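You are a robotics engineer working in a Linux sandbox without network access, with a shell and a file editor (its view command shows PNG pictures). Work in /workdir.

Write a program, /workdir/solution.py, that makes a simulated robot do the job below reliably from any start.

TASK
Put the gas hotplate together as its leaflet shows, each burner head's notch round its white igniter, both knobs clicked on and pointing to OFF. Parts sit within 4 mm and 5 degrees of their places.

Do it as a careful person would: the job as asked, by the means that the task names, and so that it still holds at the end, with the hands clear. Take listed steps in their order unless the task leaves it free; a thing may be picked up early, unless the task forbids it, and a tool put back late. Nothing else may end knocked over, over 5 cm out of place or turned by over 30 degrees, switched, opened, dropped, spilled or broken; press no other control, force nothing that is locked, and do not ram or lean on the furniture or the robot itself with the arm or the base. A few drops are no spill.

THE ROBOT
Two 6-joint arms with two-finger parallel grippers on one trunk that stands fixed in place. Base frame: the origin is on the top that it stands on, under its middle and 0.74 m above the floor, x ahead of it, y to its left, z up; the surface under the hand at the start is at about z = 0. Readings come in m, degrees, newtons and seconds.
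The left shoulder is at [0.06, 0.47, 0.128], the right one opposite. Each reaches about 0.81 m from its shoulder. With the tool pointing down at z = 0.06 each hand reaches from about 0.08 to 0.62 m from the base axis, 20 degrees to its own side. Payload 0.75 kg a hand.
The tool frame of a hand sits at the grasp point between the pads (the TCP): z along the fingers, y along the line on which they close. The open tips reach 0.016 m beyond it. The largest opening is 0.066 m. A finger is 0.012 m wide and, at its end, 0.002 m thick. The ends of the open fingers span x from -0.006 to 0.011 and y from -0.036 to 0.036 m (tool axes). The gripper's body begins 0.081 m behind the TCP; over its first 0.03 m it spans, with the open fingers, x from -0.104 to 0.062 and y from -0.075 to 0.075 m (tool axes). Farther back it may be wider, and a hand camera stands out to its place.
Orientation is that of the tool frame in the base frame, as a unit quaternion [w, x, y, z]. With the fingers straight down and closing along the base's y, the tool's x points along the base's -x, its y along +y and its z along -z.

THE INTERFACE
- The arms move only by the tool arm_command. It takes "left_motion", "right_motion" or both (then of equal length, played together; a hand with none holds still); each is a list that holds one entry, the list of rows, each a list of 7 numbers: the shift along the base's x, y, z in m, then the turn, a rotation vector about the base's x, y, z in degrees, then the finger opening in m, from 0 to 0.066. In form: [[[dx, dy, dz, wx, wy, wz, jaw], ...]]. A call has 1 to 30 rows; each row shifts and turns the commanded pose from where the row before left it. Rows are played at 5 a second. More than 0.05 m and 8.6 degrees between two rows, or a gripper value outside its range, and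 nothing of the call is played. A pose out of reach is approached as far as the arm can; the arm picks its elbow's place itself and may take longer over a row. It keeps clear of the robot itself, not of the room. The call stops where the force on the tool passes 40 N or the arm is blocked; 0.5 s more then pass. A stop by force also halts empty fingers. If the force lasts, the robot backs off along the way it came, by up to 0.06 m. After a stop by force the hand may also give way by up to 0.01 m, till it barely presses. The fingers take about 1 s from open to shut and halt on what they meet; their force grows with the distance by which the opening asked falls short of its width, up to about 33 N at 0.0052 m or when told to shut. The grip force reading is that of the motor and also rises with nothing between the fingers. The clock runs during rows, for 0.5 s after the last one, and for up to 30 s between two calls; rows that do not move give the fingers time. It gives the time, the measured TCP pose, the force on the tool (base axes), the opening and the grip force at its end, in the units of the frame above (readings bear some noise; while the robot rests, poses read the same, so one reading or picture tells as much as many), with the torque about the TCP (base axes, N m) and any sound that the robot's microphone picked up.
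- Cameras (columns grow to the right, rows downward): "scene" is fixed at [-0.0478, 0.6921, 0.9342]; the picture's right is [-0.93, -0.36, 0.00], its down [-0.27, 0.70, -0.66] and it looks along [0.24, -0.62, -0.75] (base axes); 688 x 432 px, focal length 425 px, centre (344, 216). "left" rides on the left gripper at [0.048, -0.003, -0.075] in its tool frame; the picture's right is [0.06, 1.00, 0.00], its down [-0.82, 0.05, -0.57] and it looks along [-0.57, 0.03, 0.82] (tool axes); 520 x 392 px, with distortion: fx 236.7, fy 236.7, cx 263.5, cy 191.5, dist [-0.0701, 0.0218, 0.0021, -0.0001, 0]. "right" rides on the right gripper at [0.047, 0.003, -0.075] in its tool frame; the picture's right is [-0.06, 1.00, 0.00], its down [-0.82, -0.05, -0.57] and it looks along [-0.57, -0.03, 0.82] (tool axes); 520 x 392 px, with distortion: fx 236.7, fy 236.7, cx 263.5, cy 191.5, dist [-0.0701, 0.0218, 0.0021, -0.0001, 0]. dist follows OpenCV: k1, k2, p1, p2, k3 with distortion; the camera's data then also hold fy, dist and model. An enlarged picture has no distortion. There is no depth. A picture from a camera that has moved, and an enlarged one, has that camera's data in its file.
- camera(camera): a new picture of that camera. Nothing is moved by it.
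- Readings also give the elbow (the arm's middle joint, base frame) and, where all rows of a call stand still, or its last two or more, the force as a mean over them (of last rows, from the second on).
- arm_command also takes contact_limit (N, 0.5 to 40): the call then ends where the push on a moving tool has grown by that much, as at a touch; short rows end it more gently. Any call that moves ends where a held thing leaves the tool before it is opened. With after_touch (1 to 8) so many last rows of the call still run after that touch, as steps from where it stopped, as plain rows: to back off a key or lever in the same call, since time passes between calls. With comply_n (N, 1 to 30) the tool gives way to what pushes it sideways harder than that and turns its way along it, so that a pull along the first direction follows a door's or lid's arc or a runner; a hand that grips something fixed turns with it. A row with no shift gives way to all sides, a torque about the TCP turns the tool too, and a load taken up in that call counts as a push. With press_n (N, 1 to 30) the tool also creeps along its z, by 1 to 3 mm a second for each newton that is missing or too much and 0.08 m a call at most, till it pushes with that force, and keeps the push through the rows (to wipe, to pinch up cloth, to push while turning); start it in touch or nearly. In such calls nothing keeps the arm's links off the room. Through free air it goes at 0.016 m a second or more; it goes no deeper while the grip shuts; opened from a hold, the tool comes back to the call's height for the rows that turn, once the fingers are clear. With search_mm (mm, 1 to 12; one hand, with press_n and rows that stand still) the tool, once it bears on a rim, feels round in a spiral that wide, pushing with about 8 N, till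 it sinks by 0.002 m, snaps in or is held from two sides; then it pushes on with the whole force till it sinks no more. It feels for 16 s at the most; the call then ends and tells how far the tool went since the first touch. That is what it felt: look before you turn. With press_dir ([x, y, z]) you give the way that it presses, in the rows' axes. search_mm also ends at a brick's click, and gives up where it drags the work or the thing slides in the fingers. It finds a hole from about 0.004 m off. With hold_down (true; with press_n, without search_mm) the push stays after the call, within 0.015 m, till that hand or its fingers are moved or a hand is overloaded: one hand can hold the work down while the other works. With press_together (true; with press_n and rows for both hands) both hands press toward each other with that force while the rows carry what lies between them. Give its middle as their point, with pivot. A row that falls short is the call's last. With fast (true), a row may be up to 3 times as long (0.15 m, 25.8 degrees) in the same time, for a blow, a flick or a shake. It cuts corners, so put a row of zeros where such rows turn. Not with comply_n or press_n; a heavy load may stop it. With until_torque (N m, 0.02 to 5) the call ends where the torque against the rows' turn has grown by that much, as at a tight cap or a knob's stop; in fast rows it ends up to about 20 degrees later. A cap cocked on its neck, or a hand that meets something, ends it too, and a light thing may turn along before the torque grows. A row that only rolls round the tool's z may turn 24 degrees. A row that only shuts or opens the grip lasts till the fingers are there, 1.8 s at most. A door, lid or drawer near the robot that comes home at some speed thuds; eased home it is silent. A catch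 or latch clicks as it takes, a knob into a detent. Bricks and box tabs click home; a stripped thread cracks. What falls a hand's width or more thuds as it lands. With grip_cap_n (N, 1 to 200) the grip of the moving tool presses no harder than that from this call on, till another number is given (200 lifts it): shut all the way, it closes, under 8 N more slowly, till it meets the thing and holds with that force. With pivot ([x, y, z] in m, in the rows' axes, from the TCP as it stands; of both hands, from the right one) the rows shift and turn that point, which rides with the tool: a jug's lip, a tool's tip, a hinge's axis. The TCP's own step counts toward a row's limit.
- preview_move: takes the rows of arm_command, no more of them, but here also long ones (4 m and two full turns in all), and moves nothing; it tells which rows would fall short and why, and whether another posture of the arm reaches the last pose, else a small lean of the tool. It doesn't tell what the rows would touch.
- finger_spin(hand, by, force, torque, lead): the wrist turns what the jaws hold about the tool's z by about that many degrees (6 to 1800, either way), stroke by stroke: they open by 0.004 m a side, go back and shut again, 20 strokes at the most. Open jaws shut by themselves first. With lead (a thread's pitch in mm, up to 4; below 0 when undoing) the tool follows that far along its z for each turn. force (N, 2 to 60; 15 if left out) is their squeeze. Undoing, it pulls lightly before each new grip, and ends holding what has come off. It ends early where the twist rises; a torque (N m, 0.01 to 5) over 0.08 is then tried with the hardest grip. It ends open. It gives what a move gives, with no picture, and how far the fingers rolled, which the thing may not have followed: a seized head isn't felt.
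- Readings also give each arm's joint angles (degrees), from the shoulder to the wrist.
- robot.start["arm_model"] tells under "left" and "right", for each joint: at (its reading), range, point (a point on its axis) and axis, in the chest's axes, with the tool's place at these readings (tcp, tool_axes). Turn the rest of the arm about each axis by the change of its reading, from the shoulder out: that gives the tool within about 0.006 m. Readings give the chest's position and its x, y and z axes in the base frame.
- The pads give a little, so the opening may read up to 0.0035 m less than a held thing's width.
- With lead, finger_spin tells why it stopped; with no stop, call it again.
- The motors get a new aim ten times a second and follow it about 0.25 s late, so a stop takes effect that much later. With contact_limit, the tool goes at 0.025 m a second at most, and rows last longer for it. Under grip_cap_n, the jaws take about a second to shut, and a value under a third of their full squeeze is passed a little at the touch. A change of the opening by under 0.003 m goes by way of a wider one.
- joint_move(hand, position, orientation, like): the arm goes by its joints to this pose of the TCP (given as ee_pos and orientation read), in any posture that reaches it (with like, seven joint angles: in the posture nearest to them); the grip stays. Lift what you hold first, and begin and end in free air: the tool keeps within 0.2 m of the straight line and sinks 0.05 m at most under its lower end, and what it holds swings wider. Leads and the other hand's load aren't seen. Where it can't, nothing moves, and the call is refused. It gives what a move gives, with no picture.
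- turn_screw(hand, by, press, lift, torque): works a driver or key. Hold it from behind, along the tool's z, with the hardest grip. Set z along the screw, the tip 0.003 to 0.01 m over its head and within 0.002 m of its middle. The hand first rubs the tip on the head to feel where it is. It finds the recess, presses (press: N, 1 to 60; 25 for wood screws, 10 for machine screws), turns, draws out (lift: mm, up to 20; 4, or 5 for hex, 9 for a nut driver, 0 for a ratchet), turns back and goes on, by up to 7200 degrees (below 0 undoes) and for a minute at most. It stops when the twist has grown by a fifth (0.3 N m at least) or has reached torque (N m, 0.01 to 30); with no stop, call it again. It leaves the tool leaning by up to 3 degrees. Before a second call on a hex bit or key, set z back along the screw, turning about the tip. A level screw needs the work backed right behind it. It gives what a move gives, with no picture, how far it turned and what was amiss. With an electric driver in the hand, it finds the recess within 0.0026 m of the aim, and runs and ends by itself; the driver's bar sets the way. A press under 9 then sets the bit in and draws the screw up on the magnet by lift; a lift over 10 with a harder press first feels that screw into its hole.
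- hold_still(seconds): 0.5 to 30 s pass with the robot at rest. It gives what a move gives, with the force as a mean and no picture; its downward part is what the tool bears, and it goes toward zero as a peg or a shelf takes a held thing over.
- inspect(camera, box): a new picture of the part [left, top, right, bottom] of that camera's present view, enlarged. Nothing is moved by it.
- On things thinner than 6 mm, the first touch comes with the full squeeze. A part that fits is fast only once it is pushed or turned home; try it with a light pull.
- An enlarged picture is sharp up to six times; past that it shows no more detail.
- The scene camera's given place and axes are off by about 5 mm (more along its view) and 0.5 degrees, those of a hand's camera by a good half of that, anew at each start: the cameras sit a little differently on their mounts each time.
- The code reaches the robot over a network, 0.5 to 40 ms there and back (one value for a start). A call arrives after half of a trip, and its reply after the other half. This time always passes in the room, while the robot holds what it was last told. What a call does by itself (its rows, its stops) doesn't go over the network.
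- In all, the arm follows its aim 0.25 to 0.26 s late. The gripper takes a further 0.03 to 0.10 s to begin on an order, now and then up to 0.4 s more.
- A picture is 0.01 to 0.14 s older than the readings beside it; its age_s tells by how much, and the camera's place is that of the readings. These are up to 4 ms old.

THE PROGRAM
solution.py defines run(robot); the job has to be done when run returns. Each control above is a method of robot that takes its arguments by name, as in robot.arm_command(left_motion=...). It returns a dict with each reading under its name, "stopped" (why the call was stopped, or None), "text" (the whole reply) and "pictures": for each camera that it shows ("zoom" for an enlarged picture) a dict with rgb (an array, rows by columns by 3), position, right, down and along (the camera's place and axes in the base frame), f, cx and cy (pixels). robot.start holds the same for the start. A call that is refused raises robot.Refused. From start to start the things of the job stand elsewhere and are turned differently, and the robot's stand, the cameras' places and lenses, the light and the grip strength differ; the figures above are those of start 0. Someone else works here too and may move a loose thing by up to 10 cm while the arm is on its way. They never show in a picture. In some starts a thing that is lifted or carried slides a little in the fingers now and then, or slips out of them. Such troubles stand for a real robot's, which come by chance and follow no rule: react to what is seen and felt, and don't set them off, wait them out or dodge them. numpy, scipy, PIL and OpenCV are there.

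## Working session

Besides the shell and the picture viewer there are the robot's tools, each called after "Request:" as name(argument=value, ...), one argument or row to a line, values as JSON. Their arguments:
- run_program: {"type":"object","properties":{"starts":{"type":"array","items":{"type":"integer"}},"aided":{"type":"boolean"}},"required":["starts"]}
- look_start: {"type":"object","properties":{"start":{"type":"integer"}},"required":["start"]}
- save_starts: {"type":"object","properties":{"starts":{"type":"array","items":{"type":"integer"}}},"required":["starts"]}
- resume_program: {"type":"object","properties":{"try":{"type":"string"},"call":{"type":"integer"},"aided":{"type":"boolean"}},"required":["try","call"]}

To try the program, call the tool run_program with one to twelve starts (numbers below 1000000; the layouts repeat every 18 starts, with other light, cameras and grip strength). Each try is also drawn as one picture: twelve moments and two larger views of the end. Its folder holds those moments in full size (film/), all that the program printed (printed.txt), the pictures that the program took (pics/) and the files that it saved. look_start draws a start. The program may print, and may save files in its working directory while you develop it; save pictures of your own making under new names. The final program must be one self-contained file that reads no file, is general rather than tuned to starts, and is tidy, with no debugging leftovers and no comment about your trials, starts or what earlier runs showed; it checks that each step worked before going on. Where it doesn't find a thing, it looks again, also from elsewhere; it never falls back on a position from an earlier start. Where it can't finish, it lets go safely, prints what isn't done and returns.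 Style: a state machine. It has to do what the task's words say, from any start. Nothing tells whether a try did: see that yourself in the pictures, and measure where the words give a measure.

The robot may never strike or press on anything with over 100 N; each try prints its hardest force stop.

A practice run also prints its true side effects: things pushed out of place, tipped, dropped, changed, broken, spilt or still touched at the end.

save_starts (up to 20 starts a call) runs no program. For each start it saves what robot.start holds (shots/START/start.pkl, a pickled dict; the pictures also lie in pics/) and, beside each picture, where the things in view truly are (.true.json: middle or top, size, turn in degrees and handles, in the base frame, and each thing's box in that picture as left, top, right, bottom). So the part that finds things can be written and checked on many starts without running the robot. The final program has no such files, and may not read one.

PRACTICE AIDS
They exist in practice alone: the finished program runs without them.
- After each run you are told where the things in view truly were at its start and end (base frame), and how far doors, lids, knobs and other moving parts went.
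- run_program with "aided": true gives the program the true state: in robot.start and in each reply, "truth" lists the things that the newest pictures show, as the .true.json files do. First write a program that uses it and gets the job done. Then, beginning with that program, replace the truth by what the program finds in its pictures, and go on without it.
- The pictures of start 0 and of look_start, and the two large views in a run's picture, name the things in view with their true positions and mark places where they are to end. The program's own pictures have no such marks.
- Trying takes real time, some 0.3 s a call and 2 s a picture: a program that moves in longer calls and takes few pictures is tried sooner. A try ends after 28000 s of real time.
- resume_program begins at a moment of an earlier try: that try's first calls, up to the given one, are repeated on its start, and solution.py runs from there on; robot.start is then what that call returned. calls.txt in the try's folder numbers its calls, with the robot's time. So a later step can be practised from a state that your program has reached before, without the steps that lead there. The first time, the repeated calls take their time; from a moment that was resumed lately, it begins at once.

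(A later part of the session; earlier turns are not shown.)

```bash
cd /workdir; cat src/j_states.py
```

```text
# --------------------------------------------------------------------------
# The state machine
# --------------------------------------------------------------------------

STATIONS = [(0, 170, 240, 5), (0, 310, 240, 5), (8, 420, 240, 12), (35, 300, 240, 5),
            (60, 180, 240, 8), (85, 230, 240, 12), (-25, 220, 240, 5), (30, 430, 240, 5),
            (-10, 480, 220, 10), (75, 380, 240, 5), (50, 440, 240, 5), (15, 520, 200, 10)]


class State(Enum):
    LOCATE = auto()
    CALIBRATE = auto()
    SURVEY = auto()
    CHOOSE = auto()
    APPROACH = auto()
    GRASP = auto()
    CARRY = auto()
    PUT_DOWN = auto()
    ALIGN = auto()
    INSERT = auto()
    CLICK = auto()
    RELEASE = auto()
    VERIFY = auto()
    RECOVER = auto()
    FINISH = auto()
    DONE = auto()


class Assembly:
    """Each state is the method of its name, which returns the next state."""

    def __init__(self, robot):
        self.robot = robot
        self.bench = Bench(robot)
        self.errand = None
        self.attempts = 0

    def run(self):
        state = State.LOCATE
        while state is not State.DONE:
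            try:
                state = getattr(self, state.name.lower())()
            except (Trouble, self.robot.Refused) as trouble:
                print(f"{state.name}: {trouble}")
                state = State.DONE if state is State.FINISH else State.RECOVER

    def locate(self):
        for arm in self.bench.arms:
            self.bench.park(arm)
        self.plate_seen = self.bench.find_plate(self.bench.scene)
        self.bench.find_leaflet()
        return State.CALIBRATE

    def calibrate(self):
        bench = self.bench
        bench.calibrate(sum((bench.sight_plate(arm) for arm in bench.arms), []))
        bench.correct_scene_camera(self.plate_seen)
        bench.find_leaflet()
        return State.SURVEY

    def survey(self):
        for stations in (STATIONS[:6], STATIONS[6:]):
            for arm in self.bench.arms:
                self.bench.sweep(arm, stations)
                self.bench.park(arm)
        return State.CHOOSE

    def choose(self):
        """Picks the next errand of the leaflet's first unfinished step."""
        bench = self.bench
        self.attempts += 1
        for kind in LEAFLET_ORDER:
            burners = [burner for burner in (1, -1) if not bench.seated(kind, burner)]
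            if burners:
                loose = [part for part in bench.parts if part.kind is kind and not part.burner]
                self.errand = (easiest(plan_seating(bench, part, burners) for part in loose)
                               or easiest(plan_passing(bench, part, burners) for part in loose))
                return State.APPROACH if self.errand and self.attempts < 22 else State.FINISH
        return State.FINISH

    def approach(self):
        """Comes down over the part, measuring it anew at each height."""
        bench, errand = self.bench, self.errand
        arm, part, kind = errand.arm, errand.part, errand.part.kind
        for other in bench.arms:
            if other is not arm:
                bench.park(other)
        arm.fix = np.eye(4)
        arm.jaw = arm.OPEN
        top = kind.height - errand.hold.at[2]
        bench.travel(arm, raised(part.frame @ errand.tool, 70))
        for height, reach in ((70, 20), (top + 22, 5), (top + 5, 3)):
            if height < top + 10:
                arm.set_jaw(errand.hold.opening)
            arm.approach(raised(part.frame @ errand.tool, height), within=height / 15)
            view = arm.look(around(kind, part.frame, reach + 5))
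            fit = measure(view, kind, part.frame, reach, LYING, turned=reach > 10)
            if fit.support < 0.55:
                bench.parts.remove(part)
                return State.SURVEY
            part.frame = levelled(fit.frame)
        return State.GRASP

    def grasp(self):
        errand = self.errand
        arm, part = errand.arm, errand.part
        goal = part.frame @ errand.tool
        arm.settle(goal, 0.6)
        arm.lower(goal, push=4, steer_to=0)
        arm.set_jaw(errand.hold.width + 4)
        arm.set_jaw(0)
        arm.grip = inv(arm.tool) @ part.frame
        arm.rise(25)
        self.look_at_load()
        return State.CARRY

    def look_at_load(self):
        """Measures how the part sits in the hand."""
        arm, part = self.errand.arm, self.errand.part
        view = arm.look(around(part.kind, arm.tool @ arm.grip, 8))
        fit = measure(view, part.kind, arm.tool @ arm.grip, 8, LOOSE)
        if fit.support < 0.5:
            raise Trouble(f"the {part.kind.name} is not in the hand")
        arm.grip = inv(arm.tool) @ fit.frame
        return view

    def carry(self):
        errand = self.errand
        self.bench.travel(errand.arm, errand.target @ inv(errand.arm.grip), errand.part)
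        self.misses = 0
        return State.ALIGN if errand.burner else State.PUT_DOWN

    def put_down(self):
        arm, target = self.errand.arm, self.errand.target
        self.look_at_load()
        goal = target @ inv(arm.grip)
        arm.approach(raised(goal, 12), within=1.5)
        arm.lower(raised(goal, -12), push=4, steer_to=18)
        return State.RELEASE

    def align(self):
        """Lines the part up just over its place."""
        errand = self.errand
        arm, kind = errand.arm, errand.part.kind
        depth = kind.entry - kind.seat[1]
        for height in (None, depth + 14, depth + 4):
            if height:
                arm.approach(raised(errand.target @ inv(arm.grip), height), within=1)
            views = [arm.look(), self.look_at_load()]
            for view in views:
                view.hide(kind.shape.hulls, arm.tool @ arm.grip, margin=1)
            if not self.bench.take_bearings(arm, views):
                raise Trouble("the hotplate is not where it was")
        arm.settle(errand.target @ inv(arm.grip), kind.play / 2)
        return State.INSERT

    def insert(self):
        errand = self.errand
        arm, kind = errand.arm, errand.part.kind
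        depth = kind.entry - kind.seat[1]
        goal = errand.target @ inv(arm.grip)
        arm.lower(raised(goal, -4), push=6, steer_to=depth + 3)
        if kind is KNOB:
            return State.CLICK
        if -arm.miss(goal)[2] > 2.5 and self.misses < 2:
            self.misses += 1
            arm.rise(depth + 20 + arm.miss(goal)[2])
            return State.ALIGN
        return State.RELEASE

    def click(self):
        errand = self.errand
        arm = errand.arm
        goal = errand.target @ inv(arm.grip)
        arm.lower(raised(goal, -6), push=18, steer_to=100)
        return State.RELEASE

    def release(self):
        errand = self.errand
        arm, part = errand.arm, errand.part
        part.frame = levelled(arm.tool @ arm.grip)
        arm.set_jaw(errand.hold.width + 5)
        arm.set_jaw(errand.hold.opening)
        arm.grip = None
        arm.rise(30)
        return State.VERIFY

    def verify(self):
        errand = self.errand
        arm, part, kind = errand.arm, errand.part, errand.part.kind
        arm.jaw = arm.OPEN
        arm.move(raised(arm.tool, 25))
        if errand.burner:
            view = arm.look(box=[60, 0, 460, 300])
            view.hide(kind.shape.hulls, part.frame, margin=4)
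            self.bench.take_bearings(arm, [view])
        fit = measure(arm.look(around(kind, part.frame, 12)), kind, part.frame, 10, LOOSE)
        part.frame = fit.frame
        if errand.burner:
            off = between(errand.target, fit.frame)
            if norm(off[:3]) < 4 and norm(off[3:5]) < 4:
                part.burner = errand.burner
        else:
            part.frame = levelled(fit.frame)
        return State.CHOOSE

    def recover(self):
        return State.FINISH

    def finish(self):
        for arm in self.bench.arms:
            self.bench.park(arm)
        return State.DONE


def run(robot):
    Assembly(robot).run()
```

```bash
cd /workdir; cat src/a_geom.py src/b_shape.py src/c_things.py
```

```text
"""Puts the gas hotplate together: drip pans, burner heads, caps, grates, knobs.

Things are found by fitting edge models to the cameras' pictures. The arms are
calibrated on the hotplate; each part is then measured in the hand, lined up by
sight and lowered by feel. A part that lies on the wrong side is passed on by
way of the worktop between the arms. The state machine is at the end.
"""
from dataclasses import dataclass
from enum import Enum, auto

import cv2
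import numpy as np
from scipy.optimize import least_squares
from scipy.spatial.transform import Rotation

inv = np.linalg.inv
norm = np.linalg.norm


# --------------------------------------------------------------------------
# Poses: 4 x 4 matrices, lengths in mm, angles in degrees
# --------------------------------------------------------------------------

def turn(x=0.0, y=0.0, z=0.0):
    """Rotation matrix of a rotation vector."""
    return Rotation.from_rotvec([x, y, z], degrees=True).as_matrix()


def turn_of(rot):
    """Rotation vector of a rotation matrix."""
    return Rotation.from_matrix(rot).as_rotvec(degrees=True)


def pose(at=(0, 0, 0), rot=None):
    out = np.eye(4)
    out[:3, 3] = at
    if rot is not None:
        out[:3, :3] = rot
    return out


def apply(frame, points):
    return np.asarray(points, float) @ frame[:3, :3].T + frame[:3, 3]


def moved(frame, step):
    """The frame shifted by step[:3] and turned about its origin by step[3:]."""
    return pose(frame[:3, 3] + step[:3], turn(*step[3:]) @ frame[:3, :3])


def between(start, end):
    """The step that moves start to end."""
    return np.r_[end[:3, 3] - start[:3, 3], turn_of(end[:3, :3] @ start[:3, :3].T)]


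def raised(frame, height):
    return pose((0, 0, height)) @ frame


def wrap(angle, period=360.0):
    return (angle + period / 2) % period - period / 2


def heading(vector):
    return np.degrees(np.arctan2(vector[1], vector[0]))


def yaw_of(frame):
    return heading(frame[:2, 0])


def tilt_of(frame):
    return np.degrees(np.arccos(np.clip(frame[2, 2], -1, 1)))


def levelled(frame):
    return pose(frame[:3, 3], turn(z=yaw_of(frame)))


def unit(vectors):
    return vectors / (norm(vectors, axis=-1, keepdims=True) + 1e-12)


# --------------------------------------------------------------------------
# Shapes: the edges to look for and the solid that hides some of them
# --------------------------------------------------------------------------

def line(start, end, count, fillet=0.0):
    """Edge samples, one a row: place, direction and radius of its rounding."""
    start, end = np.array(start, float), np.array(end, float)
    along = (np.arange(count)[:, None] + 0.5) / count
    return np.c_[start + along * (end - start), np.tile(unit(end - start), (count, 1)),
                 np.full(count, fillet)]


def circle(radius, z, count, at=(0, 0), fillet=0.0, gap=0.0):
    """Edge samples of a level circle that leaves out gap degrees either side of x."""
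    angle = np.radians(gap + (360 - 2 * gap) * (np.arange(count) + 0.5) / count)
    cos, sin, one = np.cos(angle), np.sin(angle), np.ones(count)
    return np.c_[at[0] + radius * cos, at[1] + radius * sin, z * one,
                 -sin, cos, 0 * one, fillet * one]


def polygon(corners, z, spacing, fillet=0.0):
    corners = np.c_[np.array(corners, float), np.full(len(corners), z)]
    return np.vstack([line(a, b, max(1, int(norm(b - a) / spacing)), fillet)
                      for a, b in zip(corners, np.roll(corners, -1, axis=0))])


def rectangle(x0, x1, y0, y1, z, spacing, fillet=0.0):
    return polygon([(x0, y0), (x1, y0), (x1, y1), (x0, y1)], z, spacing, fillet)


def column(radius, z0, z1, count, at=(0, 0)):
    """The two flanks of an upright cylinder."""
    return line((*at, z0), (*at, z1), count, radius)


def fourfold(edges):
    turns = [turn(z=90 * k).T for k in range(4)]
    return np.vstack([np.c_[edges[:, :3] @ rot, edges[:, 3:6] @ rot, edges[:, 6]]
                      for rot in turns])


def slab(*spans, fillet=0.0):
    """Signed distance to a rounded box, each span being (coordinate, low, high)."""
    out = [np.maximum(low - value, value - high) + fillet for value, low, high in spans]
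    deepest = np.maximum.reduce(out)
    if not fillet:
        return deepest
    return np.sqrt(sum(np.maximum(o, 0) ** 2 for o in out)) + np.minimum(deepest, 0) - fillet


def block(xs, ys, zs):
    return np.array([(x, y, z) for x in xs for y in ys for z in zs], float)


def drum(radius, z0, z1, at=(0, 0)):
    return np.vstack([circle(radius, z, 24, at)[:, :3] for z in (z0, z1)])


def ring(section):
    """Convex pieces of a ring whose section is given as (radius, z) corners."""
    corners = np.array([(radius, 0, z) for radius, z in section], float)
    return [np.vstack([corners @ turn(z=angle + step) for step in (0, 10, 20)])
            for angle in range(0, 360, 20)]


class Shape:
    """Edges, solid (signed distance of x, y, z) and convex pieces of one kind of thing."""

    RAY = np.r_[0, 0.5, np.arange(1, 12), np.arange(12, 46, 1.5)].astype(np.float32)

    def __init__(self, edges, solid, hulls):
        edges = np.vstack(edges)
        far_side = edges[edges[:, 6] > 0] * [1, 1, 1, 1, 1, 1, -1]
        self.edges = np.vstack([edges, far_side])
        self.solid = solid
        self.hulls = hulls

    def contour(self, eye):
        """Every edge sample, the rounded ones put where they are seen from the eye."""
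        points, tangents = self.edges[:, :3], self.edges[:, 3:6]
        return points + self.edges[:, 6:] * unit(np.cross(tangents, eye - points)), tangents

    def shows(self, points, eye):
        start = points.T.astype(np.float32)[:, :, None]
        way = unit(eye - points).T.astype(np.float32)[:, :, None]
        return self.solid(*(start + way * self.RAY)).min(axis=1) > -0.15


# --------------------------------------------------------------------------
# The things. A part's frame is in the middle of its underside, with x toward
# its notch or pointer. The hotplate's is on its top between the burners, with
# x toward the igniters and OFF.
# --------------------------------------------------------------------------

PLATE_HEIGHT = 64.0
BURNER_Y = 88.0
STEM_X = -108.0
IGNITER_X = 25.0
FOOT_SPAN = 63.0
FINGERTIP = np.array([3.3, 0.0, 16.0])
TOOL_DOWN = np.diag([-1.0, 1.0, -1.0])


def plate_shape():
    def solid(x, y, z):
        y = np.abs(y)
        well, stem = np.hypot(x, y - BURNER_Y), np.hypot(x - STEM_X, y - BURNER_Y)
        body = slab((x, -141, 81), (y, -181, 181), (z, -PLATE_HEIGHT, 0))
        return np.minimum.reduce([
            np.maximum(body, -slab((well, -50, 46.2), (z, -13.2, 50))),
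            slab((well, -14, 14), (z, -30, -2.3)),
            slab((well, -9, 8.6), (z, -30, 11), fillet=2),
            slab((np.hypot(x - IGNITER_X, y - BURNER_Y), -2, 2), (z, -30, 14)),
            slab((stem, -9, 8.7), (z, -9, 2.1)),
            slab((stem, -3, 2.8), (z, -9, 13), fillet=1)])

    lettering = np.vstack([
        rectangle(-4.6, 5.0, 24.8, 26.6, 0, 2), rectangle(-4.6, 5.0, 28.6, 30.4, 0, 2),
        rectangle(-4.6, 5.0, 35.0, 36.8, 0, 2), rectangle(-3.7, 4.1, -25.9, -24.5, 0, 2),
        rectangle(-3.7, -2.4, -30.0, -24.5, 0, 2), circle(4.0, 0, 12, (0.15, -35.05)),
        circle(2.7, 0, 8, (0.15, -35.05)), circle(3.65, 0, 12, (25.7, 6.4)),
        circle(2.5, 0, 8, (25.7, 6.4)), rectangle(22.1, 29.4, 0.3, 1.6, 0, 2),
        rectangle(22.1, 29.4, -6.1, -4.8, 0, 2), rectangle(28.2, 29.4, -3.6, 1.6, 0, 2),
        rectangle(28.2, 29.4, -10.0, -4.8, 0, 2)])
    edges = [rectangle(-141.2, 81.1, -181.2, 181.2, 0, 5)]
    for y in (BURNER_Y, -BURNER_Y):
        well, stem, igniter = (0, y), (STEM_X, y), (IGNITER_X, y)
        edges += [circle(4.15, 0, 16, (a, y + b))
                  for a in (FOOT_SPAN, -FOOT_SPAN) for b in (FOOT_SPAN, -FOOT_SPAN)]
        edges += [circle(46.2, 0, 40, well), circle(14.05, -2.3, 28, well),
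                  column(14.05, -13, -2.3, 4, well), column(8.65, -2.3, 9, 4, well),
                  circle(6.65, 8.8, 20, well, fillet=2), circle(5.75, 11.3, 14, well),
                  column(2.2, -13, 13, 10, igniter), circle(8.7, 2.1, 28, stem),
                  column(2.8, 2.1, 12, 6, stem), circle(1.8, 12, 12, stem, fillet=1),
                  lettering + [*stem, 0, 0, 0, 0, 0]]
    return Shape(edges, solid, [block((-141, 81), (-181, 181), (-PLATE_HEIGHT, 0))])


def leaflet_shape():
    """The leaning board; its frame is on the table in the middle of its front edge."""
    depth, half, height = 149.5, 210.0, 265.0
    slope = np.hypot(depth, height)

    def solid(x, y, z):
        return np.maximum(slab((x, 0, 193), (y, -half, half), (z, -height, height)),
                          (z * depth - x * height) / slope)

    corners = np.array([(0, -half, 3), (0, half, 3), (depth, half, height), (depth, -half, height)])
    edges = [line(a, b, 40) for a, b in zip(corners, np.roll(corners, -1, axis=0))]
    return Shape(edges, solid, [np.vstack([corners, block((193,), (-half, half), (0,))])])


def pan_shape():
    def solid(x, y, z):
        r = np.hypot(x, y)
        return np.minimum.reduce([
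            slab((r, 55.4, 58), (z, 11, 20)), slab((r, 43.4, 58), (z, 11, 13)),
            slab((r - 0.4 * z, 38.2, 40.6), (z, 0, 13)), slab((r, 31.9, 40.6), (z, 0, 2))])

    edges = [circle(58, 20, 90), circle(55.4, 20, 90), circle(58, 11, 60), circle(43.4, 13, 60),
             circle(39, 2, 40), circle(31.9, 2, 60)]
    return Shape(edges, solid, ring([(32, 0), (32, 2), (41, 0), (58, 11), (58, 20), (55, 20)]))


def notch_edges():
    cos, sin = np.cos(np.radians(9)), np.sin(np.radians(9))
    return np.vstack([line((20 * cos, 20 * s, 8.8), (30 * cos, 30 * s, 8.8), 14)
                      for s in (sin, -sin)])


def head_shape():
    def solid(x, y, z):
        r = np.hypot(x, y)
        notch = np.minimum(x * np.tan(np.radians(9)) - np.abs(y), r - 19.6)
        return np.minimum.reduce([
            np.maximum(slab((r, 9.55, 30), (z, 0, 8.8)), notch),
            slab((r, 15.5, 19.6), (z, 0, 20)), slab((r, 9.55, 19.6), (z, 0, 13))])

    edges = [circle(30, 8.8, 80, gap=10), circle(30, 0, 30, gap=10), circle(19.6, 20, 60),
             circle(15.5, 20, 60), circle(9.55, 13, 40), notch_edges()]
    return Shape(edges, solid, [drum(30, 0, 9), drum(20, 9, 20)])


def cap_shape():
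    def solid(x, y, z):
        r = np.hypot(x, y)
        return np.minimum.reduce([
            slab((r, -22, 22), (z, 5, 13.5), fillet=1.2), slab((r, -22, 22), (z, 5, 10)),
            slab((r, -14, 14), (z, 0, 15))])

    edges = [circle(20.8, 12.3, 110, fillet=1.2), circle(22, 5, 90), column(22, 5, 12, 3)]
    return Shape(edges, solid, [drum(22, 5, 14), drum(14, 0, 15)])


def grate_shape():
    def solid(x, y, z):
        out, aside = np.maximum(np.abs(x), np.abs(y)), np.minimum(np.abs(x), np.abs(y))
        foot = np.hypot(out - FOOT_SPAN, aside - FOOT_SPAN)
        prong = np.maximum(slab((out, 27, 65), (aside, -3, 2.9), (z, 0, 42)), 42.7 - 0.21 * out - z)
        return np.minimum.reduce([
            slab((out, 59.8, 66.3), (z, 20, 30)), prong,
            slab((foot, -7, 6.5), (z, 8, 22)), slab((foot, -3, 3), (z, 0, 20))])

    foot = (FOOT_SPAN, FOOT_SPAN)
    side = [line((x, -55, z), (x, 55, z), 22) for x in (59.8, 66.3) for z in (20, 30)]
    side += [line((27, y, 42), (58, y, 42), 10) for y in (2.9, -2.9)]
    side += [line((27, y, 37), (58, y, 30.5), 8) for y in (2.9, -2.9)]
    side += [line((27, -2.5, z), (27, 2.5, z), 3) for z in (37, 42)]
    side += [column(6.5, 8, 20, 4, foot), circle(6.5, 8, 16, foot), column(3, 0, 8, 3, foot)]
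    hulls = [block((59, 67), (-67, 67), (20, 30)), block((27, 66), (-3, 3), (30, 42)),
             drum(6.5, 0, 24, foot)]
    return Shape([fourfold(np.vstack(side))], solid,
                 [hull @ turn(z=90 * k) for hull in hulls for k in range(4)])


def pointer_edges():
    return polygon([(16.5, 0), (1, 3.6), (1, -3.6)], 27.1, 1.0)


def knob_shape():
    def solid(x, y, z):
        return np.minimum(slab((np.hypot(x, y), -19, 19), (z, 0, 12.3)),
                          slab((x, -18, 18), (y, -5, 5), (z, 5, 27), fillet=2))

    edges = [circle(19, 0, 80), circle(19, 12.3, 80), column(19, 0, 12.3, 6),
             rectangle(-16, 16, -3, 3, 25, 1.7, fillet=2), pointer_edges()]
    edges += [column(2, 13.5, 25, 5, (x, y)) for x in (16, -16) for y in (3, -3)]
    return Shape(edges, solid, [drum(19, 0, 12.3), block((-18, 18), (-5, 5), (12, 27))])


def finger_shape(gap):
    """The fingers as their own camera sees them, in the tool's frame."""
    edges, hulls = [], []
    for side in (1, -1):
        def place(points):
            return (np.array(points, float) + (0, gap / 2, 0)) * (1, side, 1)

        outline = place([(-12.4, 2.9, -14), (-1.6, -0.15, 15.75), (8.2, -0.05, 16),
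                         (8.2, 1.5, 16), (13.9, 15.5, -14)])
        edges += [line(a, b, n) for a, b, n in zip(outline, outline[1:], (24, 12, 2, 24))]
        hulls += [np.vstack([outline, place([(-28, 6, -55), (-28, 34, -55), (21.7, 34.6, -55),
                                             (21.7, 6, -55)])]),
                  place(block((0, 21), (8, 35), (-33, -75)))]
    return Shape(edges, lambda x, y, z: np.ones_like(x), hulls)


def hand_points(gap):
    """Points on the outside of the fingers, the gripper's body and the camera."""
    sections = np.array([(-55, -28, 22, 6, 40), (-32, -20, 22, 5, 38), (-14, -13, 14, 3, 16),
                         (1, -7, 11, 1, 9), (16, -2, 8, 0, 2)])
    points = []
    for z in (16, 11, 6, 0, -7, -14, -23, -32, -43, -55):
        x0, x1, y0, y1 = (np.interp(z, sections[:, 0], values) for values in sections.T[1:])
        across = gap / 2 + np.array([y0, (y0 + y1) / 2, y1])
        points.append(block((x0, (x0 + x1) / 2, x1), np.r_[across, -across], (z,)))
    points.append(block(np.linspace(-104, 62, 6), np.linspace(-75, 75, 6), (-81, -120)))
    points.append(block((40, 70), (-25, 0, 25), (-62,)))
    return np.vstack(points)


def stand_solid(x, y, z):
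    """The robot's own mast and the feet of its arms, in the base frame."""
    mast, foot = np.hypot(x, y), np.hypot(x - 60, np.abs(y) - 470)
    return np.minimum.reduce([
        slab((mast, -49, 49), (z, -50, 48), fillet=1), slab((mast, -37, 37), (z, 0, 115), fillet=5),
        np.hypot(x + 0.35 * np.maximum(z - 100, 0), y) - 22,
        slab((foot, -102, 102), (z, -50, 22)), slab((foot, -68, 68), (z, -50, 170))])


def joined(shape, others):
    """One shape made of a shape and others, these given as (shape, pose in its frame)."""
    def solid(x, y, z):
        distance = shape.solid(x, y, z)
        for other, frame in others:
            rows = inv(frame)[:3].astype(np.float32)
            distance = np.minimum(distance, other.solid(*[a * x + b * y + c * z + d
                                                          for a, b, c, d in rows]))
        return distance

    edges = [shape.edges] + [
        np.c_[apply(frame, other.edges[:, :3]), other.edges[:, 3:6] @ frame[:3, :3].T,
              other.edges[:, 6]] for other, frame in others]
    return Shape([e[e[:, 6] >= 0] for e in edges], solid, shape.hulls)


@dataclass(eq=False)
class Hold:
    """A way to hold a part: the fingertips' place on it and the hand's heading."""
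    at: tuple
    yaw: float
    width: float
    opening: float

    def tool(self, angle, lean):
        """The tool in the part's frame, taken round the part and leant about its closing line."""
        rot = turn(z=self.yaw) @ turn(y=lean) @ TOOL_DOWN
        at = np.array(self.at) + (0, 0, 4 * abs(np.sin(np.radians(lean))))
        return pose(rot=turn(z=angle)) @ pose(at - rot @ FINGERTIP, rot)


@dataclass(eq=False)
class Kind:
    name: str
    shape: Shape
    plan: list             # level edges that stand out from afar
    radius: float
    height: float
    period: float          # turn after which it looks the same; 0 if it is round
    seat: tuple            # x and z of its place on the hotplate
    entry: float           # z at which it first meets what it goes on
    play: float            # how far off it may be on going in
    holds: list
    step: int              # the holds repeat at every so many degrees round it
    marks: object = None   # edges that tell which way it points


PLATE = plate_shape()
PLATE_PLAN = [rectangle(-141, 81, -181, 181, 0, 6), circle(46, 0, 70, (0, BURNER_Y)),
              circle(46, 0, 70, (0, -BURNER_Y))]
LEAFLET = leaflet_shape()
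PAN = Kind("drip pan", pan_shape(), [circle(58, 19, 90), circle(43.4, 12, 50), circle(32, 2, 50)],
           radius=58, height=20, period=0, seat=(0, -11), entry=15, play=1.2,
           holds=[Hold((0, 56.7, 14.3), yaw, 2.5, 16) for yaw in (0, 180)], step=15)
HEAD = Kind("burner head", head_shape(),
            [circle(30, 8, 80), circle(19.5, 19, 30), circle(15.5, 19, 30), circle(9.5, 12, 24)],
            radius=30, height=20, period=360, seat=(0, -2.3), entry=15, play=0.5,
            holds=[Hold((0, 0, 10.8), 180, 39, 54)], step=15, marks=notch_edges())
CAP = Kind("burner cap", cap_shape(), [circle(22.2, 11, 80)],
           radius=22, height=15, period=0, seat=(0, 12.7), entry=18, play=0.6,
           holds=[Hold((0, 0, 4), 0, 44, 60)], step=15)
GRATE = Kind("grate", grate_shape(),
             [fourfold(line((x, -56, 26), (x, 56, 26), 30)) for x in (59, 67)]
             + [fourfold(line((28, y, 39), (56, y, 39), 10)) for y in (3, -3)],
             radius=96, height=42, period=90, seat=(0, -8), entry=0, play=0.6,
             holds=[Hold((17, 63, 19.5), 0, 6.5, 22), Hold((-17, 63, 19.5), 180, 6.5, 22)], step=90)
KNOB = Kind("knob", knob_shape(), [circle(19.3, 8, 60)],
            radius=19, height=27, period=360, seat=(STEM_X, 2.5), entry=13, play=0.4,
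            holds=[Hold((0, 0, 14), 0, 10, 26)], step=180, marks=pointer_edges())
LEAFLET_ORDER = (PAN, HEAD, CAP, GRATE, KNOB)
```

```bash
cd /workdir; cat src/d_view.py src/e_chain.py src/f_arm.py
```

```text
# --------------------------------------------------------------------------
# Pictures, and fitting shapes to them
# --------------------------------------------------------------------------

def camera_frame(picture):
    axes = np.array([picture["right"], picture["down"], picture["along"]], float).T
    return pose(1000 * np.array(picture["position"]), turn(*turn_of(axes)))


def toned(rgb):
    """Colours on a scale that gives dark things as much contrast as bright ones."""
    return 100 * np.log(rgb.astype(np.float32) + 30)


def edge_field(tone, blur=1.0, faint=1.0):
    """Sharp edges as doubled-angle direction vectors of length up to one."""
    detail = cv2.GaussianBlur(tone, (0, 0), blur) - 0.8 * cv2.GaussianBlur(tone, (0, 0), 3 * blur)
    gx = cv2.Sobel(detail, cv2.CV_32F, 1, 0, scale=1 / 8)
    gy = cv2.Sobel(detail, cv2.CV_32F, 0, 1, scale=1 / 8)
    xx, yy, xy = (gx * gx).mean(2), (gy * gy).mean(2), (gx * gy).mean(2)
    strongest = cv2.dilate(xx + yy, np.ones((3, 3), np.uint8))
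    scale = np.sqrt((xx + yy) * strongest) + faint ** 2
    return np.dstack([(xx - yy) / scale, 2 * xy / scale])


def match(field, pixels, normals):
    """For each shift (as a place in the field), how well the edges at pixels + shift agree."""
    pixels = np.round(pixels).astype(int)
    low = np.minimum(pixels.min(0), 0)
    high = np.maximum(pixels.max(0), 0)
    stencil = np.zeros((*(high - low + 1)[::-1], 2), np.float32)
    nx, ny = normals.T
    np.add.at(stencil, (pixels[:, 1] - low[1], pixels[:, 0] - low[0]),
              np.c_[nx * nx - ny * ny, 2 * nx * ny] / len(pixels))
    padded = cv2.copyMakeBorder(field, -low[1], high[1], -low[0], high[0], cv2.BORDER_CONSTANT)
    return cv2.matchTemplate(padded, stencil, cv2.TM_CCORR)


class View:
    """An undistorted picture, its camera's pose and a mask of what is in the way."""

    def __init__(self, picture, frame):
        self.rgb = np.ascontiguousarray(picture["rgb"], np.uint8)
        self.tone = toned(self.rgb)
        self.smooth = cv2.GaussianBlur(np.sqrt(self.rgb.astype(np.float32) + 20) * 20, (0, 0), 0.7)
        self.f = float(picture["f"])
        self.centre = np.array([picture["cx"], picture["cy"]]) - 0.5
        self.size = np.array(self.rgb.shape[1::-1])
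        self.frame = frame
        self.hidden = np.zeros(self.rgb.shape[:2], np.uint8)

    def local(self, points):
        return (np.asarray(points, float) - self.frame[:3, 3]) @ self.frame[:3, :3]

    def project(self, points):
        local = self.local(points)
        return self.centre + self.f * local[..., :2] / np.maximum(local[..., 2:], 1.0)

    def scale_at(self, point):
        """Pixels per mm."""
        return self.f / max(self.local(point)[2], 30.0)

    def on_level(self, pixels, z):
        """Where the rays through the pixels meet the level z."""
        pixels = np.atleast_2d(pixels)
        rays = np.c_[(pixels - self.centre) / self.f, np.ones(len(pixels))] @ self.frame[:3, :3].T
        return self.frame[:3, 3] + rays * (z - self.frame[2, 3]) / np.minimum(rays[:, 2:], -1e-3)

    def silhouette(self, hulls, frame):
        mask = np.zeros_like(self.hidden)
        for hull in hulls:
            points = apply(frame, hull)
            points = points[self.local(points)[:, 2] > 8]
            if len(points) > 2:
                pixels = np.round(self.project(points)).astype(np.int32)
                cv2.fillConvexPoly(mask, cv2.convexHull(pixels), 1)
        return mask

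    def hide(self, hulls, frame, margin=2.0):
        """Masks what a thing covers, and margin mm round it."""
        clear = cv2.distanceTransform(1 - self.silhouette(hulls, frame), cv2.DIST_L2, 3)
        self.hidden[clear < 2 + margin * self.scale_at(frame[:3, 3])] = 1

    def free(self, pixels):
        inside = np.all((pixels > 3) & (pixels < self.size - 4), axis=-1)
        spot = np.round(np.clip(pixels, 0, self.size - 1)).astype(int)
        return inside & (self.hidden[spot[..., 1], spot[..., 0]] == 0)

    def sample(self, image, pixels):
        return cv2.remap(image, pixels.astype(np.float32), None, cv2.INTER_LINEAR,
                         borderMode=cv2.BORDER_REPLICATE)

    def outline(self, shape, frame):
        """The edge samples that can be seen: their numbers, places, pixels and normals."""
        eye = apply(inv(frame), self.frame[:3, 3])
        points, tangents = shape.contour(eye)
        pixels = self.project(apply(frame, points))
        index = np.flatnonzero(self.free(pixels))
        index = index[shape.shows(points[index], eye)]
        points, pixels = points[index], pixels[index]
        along = unit(self.project(apply(frame, points + 0.1 * tangents[index])) - pixels)
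        return index, points, pixels, along[:, ::-1] * [1, -1]

    def edges_across(self, pixels, normals, reach):
        """Offsets along each normal at which an edge may lie, and how clear each is (0 to 1)."""
        steps = np.arange(-reach - 4, reach + 5)
        across = pixels[:, None] + steps[:, None] * normals[:, None]
        along = (normals[:, ::-1] * [1, -1])[:, None]
        strips = [self.sample(self.smooth, across + k * along) for k in (-1.5, 0, 1.5)]
        profile = sum(strips) / 3
        slope = norm(profile[:, 2:] - profile[:, :-2], axis=2) / 2
        skew = norm(strips[2] - strips[0], axis=2)[:, 4:-4] / 3
        before, here, after = slope[:, 2:-4], slope[:, 3:-3], slope[:, 4:-2]
        rise = here - np.minimum(slope[:, :-6], slope[:, 6:])
        peak = (here >= before) & (here > after) & (skew < 0.5 * here + 0.5) & (rise > 0.4 * here)
        offset = steps[4:-4] + 0.5 * (after - before) / np.maximum(2 * here - before - after, 1e-3)
        clarity = np.clip((rise - 0.8) / 2.5, 0, 1) * peak * self.free(across[:, 4:-4])
        return np.where(peak, offset, 0), clarity

    def slide(self, shape, frame, reach):
        """The frame shifted across the view by up to reach mm to where the edges agree best."""
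        _, points, pixels, normals = self.outline(shape, frame)
        if len(points) < 12:
            return frame, 0.0
        scale = self.scale_at(apply(frame, points.mean(0)))
        shrink = min(1.0, 1.2 / scale)
        size = tuple(np.round(self.size * shrink).astype(int))
        field = edge_field(cv2.resize(self.tone, size, interpolation=cv2.INTER_AREA))
        field[cv2.resize(self.hidden, size, interpolation=cv2.INTER_NEAREST) > 0] = 0
        middle = np.round(pixels.mean(0) * shrink)
        score = match(field, (pixels + 0.5) * shrink - 0.5 - middle, normals)
        score = cv2.GaussianBlur(score, (0, 0), 0.8)
        rows, cols = np.indices(score.shape)
        score[np.hypot(cols - middle[0], rows - middle[1]) > reach * scale * shrink] = -1
        _, best, _, spot = cv2.minMaxLoc(score)
        shift = self.frame[:3, :2] @ (spot - middle) / (scale * shrink)
        return pose(shift) @ frame, best


class Fit:
    """The pose at which a shape lies on the edges in some views.

    guess and spread (standard deviations of its shift and turn) hold what the
    edges leave open; slack is how far (mm) an edge may be from its start.
    """

    def __init__(self, views, shape, guess, spread, slack=2.0, start=None):
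        self.frame = guess if start is None else start
        self.support, self.count, self.info = 0.0, 0, np.zeros((6, 6))
        prior = np.diag(1 / np.square(np.array(spread, float)))
        for stage in (1.0, 0.6, 0.35, 0.2, 0.0, 0.0):
            found = [self._search(view, shape, slack * stage) for view in views]
            found = [edges for edges in found if edges]
            if not found:
                self.support, self.count = 0.0, 0
                return
            for _ in range(4):
                rows, miss, weight, hit = map(np.concatenate, zip(*map(self._equations, found)))
                self.info = rows.T @ (rows * weight[:, None])
                pull = rows.T @ (weight * miss) - prior @ between(guess, self.frame)
                self.frame = moved(self.frame, np.linalg.solve(self.info + prior, pull))
            self.support, self.count = float(hit.mean()), len(hit)

    def _search(self, view, shape, slack):
        _, points, pixels, normals = view.outline(shape, self.frame)
        if len(points) < 12:
            return None
        scale = view.scale_at(apply(self.frame, points.mean(0)))
        width = max(slack * scale, 0.15 * scale, 0.8)
        offset, clarity = view.edges_across(pixels, normals, int(2.5 * width) + 2)
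        return view, points, pixels, normals, offset, clarity, width

    def _equations(self, found):
        view, points, pixels, normals, offset, clarity, width = found
        places = apply(self.frame, points)
        now = view.project(places)
        apart = offset - np.sum((now - pixels) * normals, axis=1, keepdims=True)
        likely = clarity * np.exp(-0.5 * (apart / width) ** 2)
        total = likely.sum(1)
        inward = -np.sum(normals * (now - view.centre), axis=1) / view.f
        slope = np.c_[normals, inward] @ view.frame[:3, :3].T * view.f / view.local(places)[:, 2:]
        rows = np.c_[slope, np.radians(np.cross(places - self.frame[:3, 3], slope))]
        miss = (likely * apart).sum(1) / (total + 1e-9)
        return rows, miss, total / (total + 0.15) / width ** 2, likely.max(1) > 0.25


# --------------------------------------------------------------------------
# The arms
# --------------------------------------------------------------------------

class Chain:
    """Kinematics of one arm, from the robot's own description of it."""

    def __init__(self, model, chest):
        self.used = [k for k, (low, high) in enumerate(model["range"]) if high > low]
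        self.rest = np.array(model["at"])[self.used]
        self.limits = np.array(model["range"])[self.used]
        self.points = apply(chest, 1000 * np.array(model["point"])[self.used])
        self.axes = unit(np.array(model["axis"])[self.used] @ chest[:3, :3].T)
        axes = turn(*turn_of(np.array(model["tool_axes"]).T))
        self.tool = chest @ pose(1000 * np.array(model["tcp"]), axes)

    def forward(self, joints):
        """Tool pose, its change per degree of each joint, and the places of the joints."""
        turns = Rotation.from_rotvec(self.axes * (joints - self.rest)[:, None], degrees=True)
        rot, at = np.eye(3), np.zeros(3)
        points, axes = np.zeros((2, 6, 3))
        for k, own in enumerate(turns.as_matrix()):
            points[k], axes[k] = rot @ self.points[k] + at, rot @ self.axes[k]
            rot = rot @ own
            at = points[k] - rot @ self.points[k]
        tool = pose(at, rot) @ self.tool
        return tool, np.c_[np.radians(np.cross(axes, tool[:3, 3] - points)), axes].T, points

    def solve(self, tool, joints):
        """Joint angles near the given ones that reach the pose, or None."""
        for _ in range(30):
            now, jacobian, _ = self.forward(joints)
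            step = between(now, tool)
            if norm(step) < 0.01:
                return joints
            change = np.linalg.solve(jacobian.T @ jacobian + 1e-4 * np.eye(6), jacobian.T @ step)
            joints = joints + change * min(1, 20 / np.abs(change).max())
        return None

    def room(self, joints):
        """Degrees left to the nearest end of a joint's range."""
        if joints is None:
            return -180.0
        return min((joints - self.limits[:, 0]).min(), (self.limits[:, 1] - joints).min())


class Trouble(Exception):
    """A move was stopped or is out of reach."""


class Arm:
    """One arm with its camera. Poses given and taken are the true ones, not the read ones."""

    FRICTION = np.array([0.12, 1.0, 0.35, 0.1, 0.2, 0.12])   # degrees that each joint trails
    HEAVY = np.array([False, True, True, False, False, False])
    OPEN = 66.0

    def __init__(self, robot, side):
        self.robot, self.side = robot, side
        start = robot.start
        chest = pose(1000 * np.array(start["chest position"]),
                     turn(*turn_of(np.array(start["chest axes"]).T)))
        self.chain = Chain(start["arm_model"][side], chest)
        self.shoulder = self.chain.points[1]
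        self.offsets = np.zeros(6)    # true less read joint angles
        self.fix = np.eye(4)          # what the offsets leave over at the place of work
        self.lag = np.zeros(6)        # commanded less read joint angles, apart from the sag
        self.grip = None              # pose of what is held, in the tool's frame
        self.jaw = self.OPEN
        self.sounds = ""
        self._take(start)
        self.lens = start["pictures"][side]
        self.given_mount = inv(self.chain.forward(self.joints)[0]) @ camera_frame(self.lens)
        self.mount = self.given_mount

    def _take(self, reply):
        def reading(name):
            return np.array(reply[f"{self.side}_{name}"], float)

        read = pose(1000 * reading("ee_pos"),
                    Rotation.from_quat(np.roll(reading("orientation"), -1)).as_matrix())
        self._take_pose(read, reading("joint angles")[self.chain.used])
        self.gap = 1000 * float(reading("finger_gap"))
        self.force = reading("mean force" if f"{self.side}_mean force" in reply else "force")

    def _take_pose(self, read, near):
        joints = self.chain.solve(read, near)
        self.joints = near if joints is None else joints

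    @property
    def tool(self):
        return self.tool_at(self.joints)

    def tool_at(self, joints):
        return self.fix @ self.chain.forward(joints + self.offsets)[0]

    def hulls(self):
        """Boxes round the arm's links, for masking it in pictures."""
        tool, _, joints = self.chain.forward(self.joints)
        knots, cube = [joints[0], joints[2], joints[4], tool[:3, 3]], block(*[(-45, 45)] * 3)
        return [np.vstack([a + cube, b + cube]) for a, b in zip(knots, knots[1:])]

    def outward(self, point):
        """Heading from the shoulder to a point."""
        return heading(np.asarray(point)[:2] - self.shoulder[:2])

    def drawn_in(self, tool, radius):
        """The pose brought to within a radius of the shoulder, and within reach."""
        out = (tool[:3, 3] - self.shoulder) * (1, 1, 0)
        for pull in max(norm(out) - radius, 0) + np.arange(0, 200, 8):
            nearer = pose(-pull * unit(out)) @ tool
            if self.room(nearer) > 2:
                return nearer
        return tool

    def posture(self, tool):
        """Read joint angles, with elbow and wrist up, for a true pose; None if there are none."""
        chain, tool = self.chain, inv(self.fix) @ tool
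        swing = wrap(self.outward(tool[:3, 3]) - self.outward(chain.tool[:3, 3]))
        joints = chain.rest + [swing * chain.axes[0, 2], 0, 0, 0, 0, 0]
        now, jacobian, _ = chain.forward(joints)
        joints[5] += wrap(yaw_of(tool) - yaw_of(now)) * jacobian[5, 5]
        joints = chain.solve(tool, joints)
        return None if joints is None else wrap(joints - self.offsets)

    def room(self, tool):
        """Degrees that the joints have left at a pose, a straight elbow counting as an end."""
        joints = self.posture(tool)
        return -180.0 if joints is None else min(self.chain.room(joints), (joints[2] - 28) / 2)

    def route(self, goals, speed=40.0):
        """Joint angles on the way through the poses, going round the shoulder."""
        path = [self.joints]
        for goal in goals:
            path += self._leg(path[-1], goal, speed)
        return path

    def move(self, *goals, speed=40.0):
        """Goes through the poses; a joint that turns back is led by its friction."""
        path = self.route(goals, speed)
        lag, aims = self.lag, [self.joints + self.lag]
        for before, after in zip(path, path[1:]):
            way = np.sign(after - before)
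            missing = np.maximum(self.FRICTION - lag * way, 0)
            lead = way * missing * np.minimum(1, np.abs(after - before) / 0.15)
            lag = lag + lead
            if len(aims) == 1 and np.abs(lead).max() > 0.5:
                aims.append(before + lag)
            aims.append(after + lag)
        self._play(aims)
        wanted, short = path[-1] - path[0], path[-1] - self.joints
        followed = (short * np.sign(wanted) < 0.4 * np.abs(wanted)) & (np.abs(wanted) > 0.08)
        self.lag = np.clip(np.where(followed, lag, self.lag), -self.FRICTION, self.FRICTION)

    def _leg(self, first, goal, speed):
        last = self.posture(goal)
        if self.chain.room(last) < 1.5:
            raise Trouble("a pose is out of reach")
        start, end = (self.chain.forward(joints)[0] for joints in (first, last))
        polar = np.array([[norm(p[:2] - self.shoulder[:2]), self.outward(p), p[2]]
                          for p in (start[:3, 3], end[:3, 3])])
        count = max(norm(end[:3, 3] - start[:3, 3]) / speed, np.abs(last - first).max() / 7)
        path = [first]
        for share in np.linspace(0, 1, int(1.5 * count) + 2)[1:-1]:
            share = share * share * (3 - 2 * share)
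            radius, angle, z = polar[0] + share * (polar[1] - polar[0])
            at = np.r_[self.shoulder[:2], z] + turn(z=angle) @ (radius, 0, 0)
            blend = first + share * (last - first)
            joints = self.chain.solve(pose(at, self.chain.forward(blend)[0][:3, :3]), blend)
            path.append(joints if self.chain.room(joints) > 1.5 else blend)
        return path[1:] + [last]

    def _sag(self, joints):
        """Degrees by which the arm's weight bends each joint."""
        tool, _, points = self.chain.forward(joints)
        wrist, tip = (norm(point[:2] - self.shoulder[:2]) for point in (points[4], tool[:3, 3]))
        return np.array([0, wrist / 420, 0.3, 0, (tip - wrist) / 230, 0])

    def _play(self, aims, rest=2, **options):
        """Plays commanded joint angles, the first being the present ones, as rows."""
        tools = [self.chain.forward(aim - self._sag(aim))[0] for aim in aims]
        rows = []
        for before, after in zip(tools, tools[1:]):
            step = between(before, after)
            parts = int(max(norm(step[:3]) / 49, norm(step[3:]) / 8.4)) + 1
            rows += [np.r_[step[:3] / 1000, step[3:]] / parts] * parts
        rows = [[*map(float, row), self.jaw / 1000] for row in rows + [np.zeros(6)] * rest]
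        for first in range(0, len(rows), 30):
            motion = {f"{self.side}_motion": [rows[first:first + 30]]}
            reply = self.robot.arm_command(**motion, **options)
            self._take(reply)
            self.sounds += " ".join(f"{key} {reply[key]} " for key in reply if "sound" in key)
            stop = reply["stopped"] or next((key for key in reply if "out of reach" in key), None)
            if stop:
                self.lag = np.zeros(6)
                raise Trouble(stop)
        self.lag = aims[-1] - self.joints

    def ease(self, free):
        """Takes the command back up till the tool bears little more than it does when free."""
        for _ in range(8):
            if self.force[2] - free > 3.5:
                lag, jacobian = self.lag, self.chain.forward(self.joints)[1]
                up = np.linalg.solve(jacobian, (0, 0, 1.2, 0, 0, 0))
                self._play([self.joints + lag, self.joints + lag + up])
                self.lag = lag

    def set_jaw(self, opening, **options):
        self.jaw = float(np.clip(opening, 0, self.OPEN))
        self._play([self.joints + self.lag], rest=4, **options)

    def _tip(self):
        """The point that counts, in the tool's frame: the held part's foot, else the fingertips."""
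        return pose(FINGERTIP if self.grip is None else self.grip[:3, 3])

    def miss(self, goal):
        """The step from the tip to where it is when the tool is at a pose."""
        return between(self.tool @ self._tip(), goal @ self._tip())

    def nudge(self, goal, drop=0.0):
        """A small step toward a pose, taken sideways by the light joints and down by drop."""
        tool = self.tool
        jacobian = self.chain.forward(self.joints + self.offsets)[1]
        rows = jacobian.copy()
        rows[:3] += np.cross(np.radians(jacobian[3:].T), tool[:3, :3] @ self._tip()[:3, 3]).T
        weights = np.array([1, 1, 0.05, 0.5, 0.5, 1])
        rows *= weights[:, None]
        effort = np.diag(np.where(self.HEAVY, 30, 0.2))
        sideways = np.linalg.solve(rows.T @ rows + effort ** 2,
                                   rows.T @ (weights * self.miss(goal) * [1, 1, 0, 1, 1, 1]))
        self.move(raised(moved(tool, 0.8 * jacobian @ sideways), -drop))

    def settle(self, goal, within):
        """Nudges the tool till it is over or under the pose."""
        for _ in range(10):
            miss = self.miss(goal)
            if norm(miss[:2]) < within and abs(miss[5]) < 0.6 * within:
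                return
            self.nudge(goal)

    def approach(self, goal, within):
        """Comes down to a pose through free air, by ever shorter steps."""
        for _ in range(12):
            above = -self.miss(goal)[2]
            if above > 9:
                self.move(raised(goal, 0.3 * above + 2))
            elif above > 0.7:
                self.nudge(goal, min(above, 0.6 * above + 0.6))
        self.settle(goal, within)

    def lower(self, goal, push, steer_to):
        """Feels its way down toward a pose till something bears push newtons; tells if it did.

        The tool is steered while it is over steer_to mm above the pose, and is then left to
        whatever guides it.
        """
        free = self.force[2]
        for _ in range(60):
            above, borne = -self.miss(goal)[2], self.force[2] - free
            if borne > push or above < 0.3:
                break
            drop = min(above, 1.8)
            if above > steer_to and borne < 2:
                self.nudge(goal, drop)
            else:
                self.move(raised(self.tool, -drop))
            if above + self.miss(goal)[2] > 0.75 * drop and abs(self.force[2] - free) < 2:
                free += 0.5 * (self.force[2] - free)
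        touched = self.force[2] - free > push
        self.ease(free)
        return touched

    def rise(self, height):
        """Goes straight up, at first by short steps that take up the friction without straying."""
        start = self.tool
        for _ in range(25):
            done = self.tool[2, 3] - start[2, 3]
            if done > height - 1.5:
                return
            self.move(raised(start, min(1.7 * max(done, 0) + 2, height)))
        raise Trouble("the hand does not come up")

    def look(self, points=None, box=None):
        """A view enlarged on some points or a box of pixels, with the fingers masked."""
        if box is None:
            box = box_round(View(self.lens, self.tool @ self.mount), points)
        picture = self.robot.inspect(camera=self.side, box=box)["pictures"]["zoom"]
        self._take_pose(camera_frame(picture) @ inv(self.given_mount), self.joints)
        view = View(picture, self.tool @ self.mount)
        view.hide(finger_shape(self.gap).hulls, self.tool, margin=1.0)
        return view


def box_round(view, points):
    """The box of pixels that holds what the view can show of the points."""
    low, high = np.zeros(2), view.size
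    if points is not None:
        pixels = view.project(points)
        low = np.clip(pixels.min(0), 0, view.size - view.size / 6)
        high = np.clip(pixels.max(0), low + view.size / 6, view.size)
    return [int(value) for value in (*low, *high)]
```

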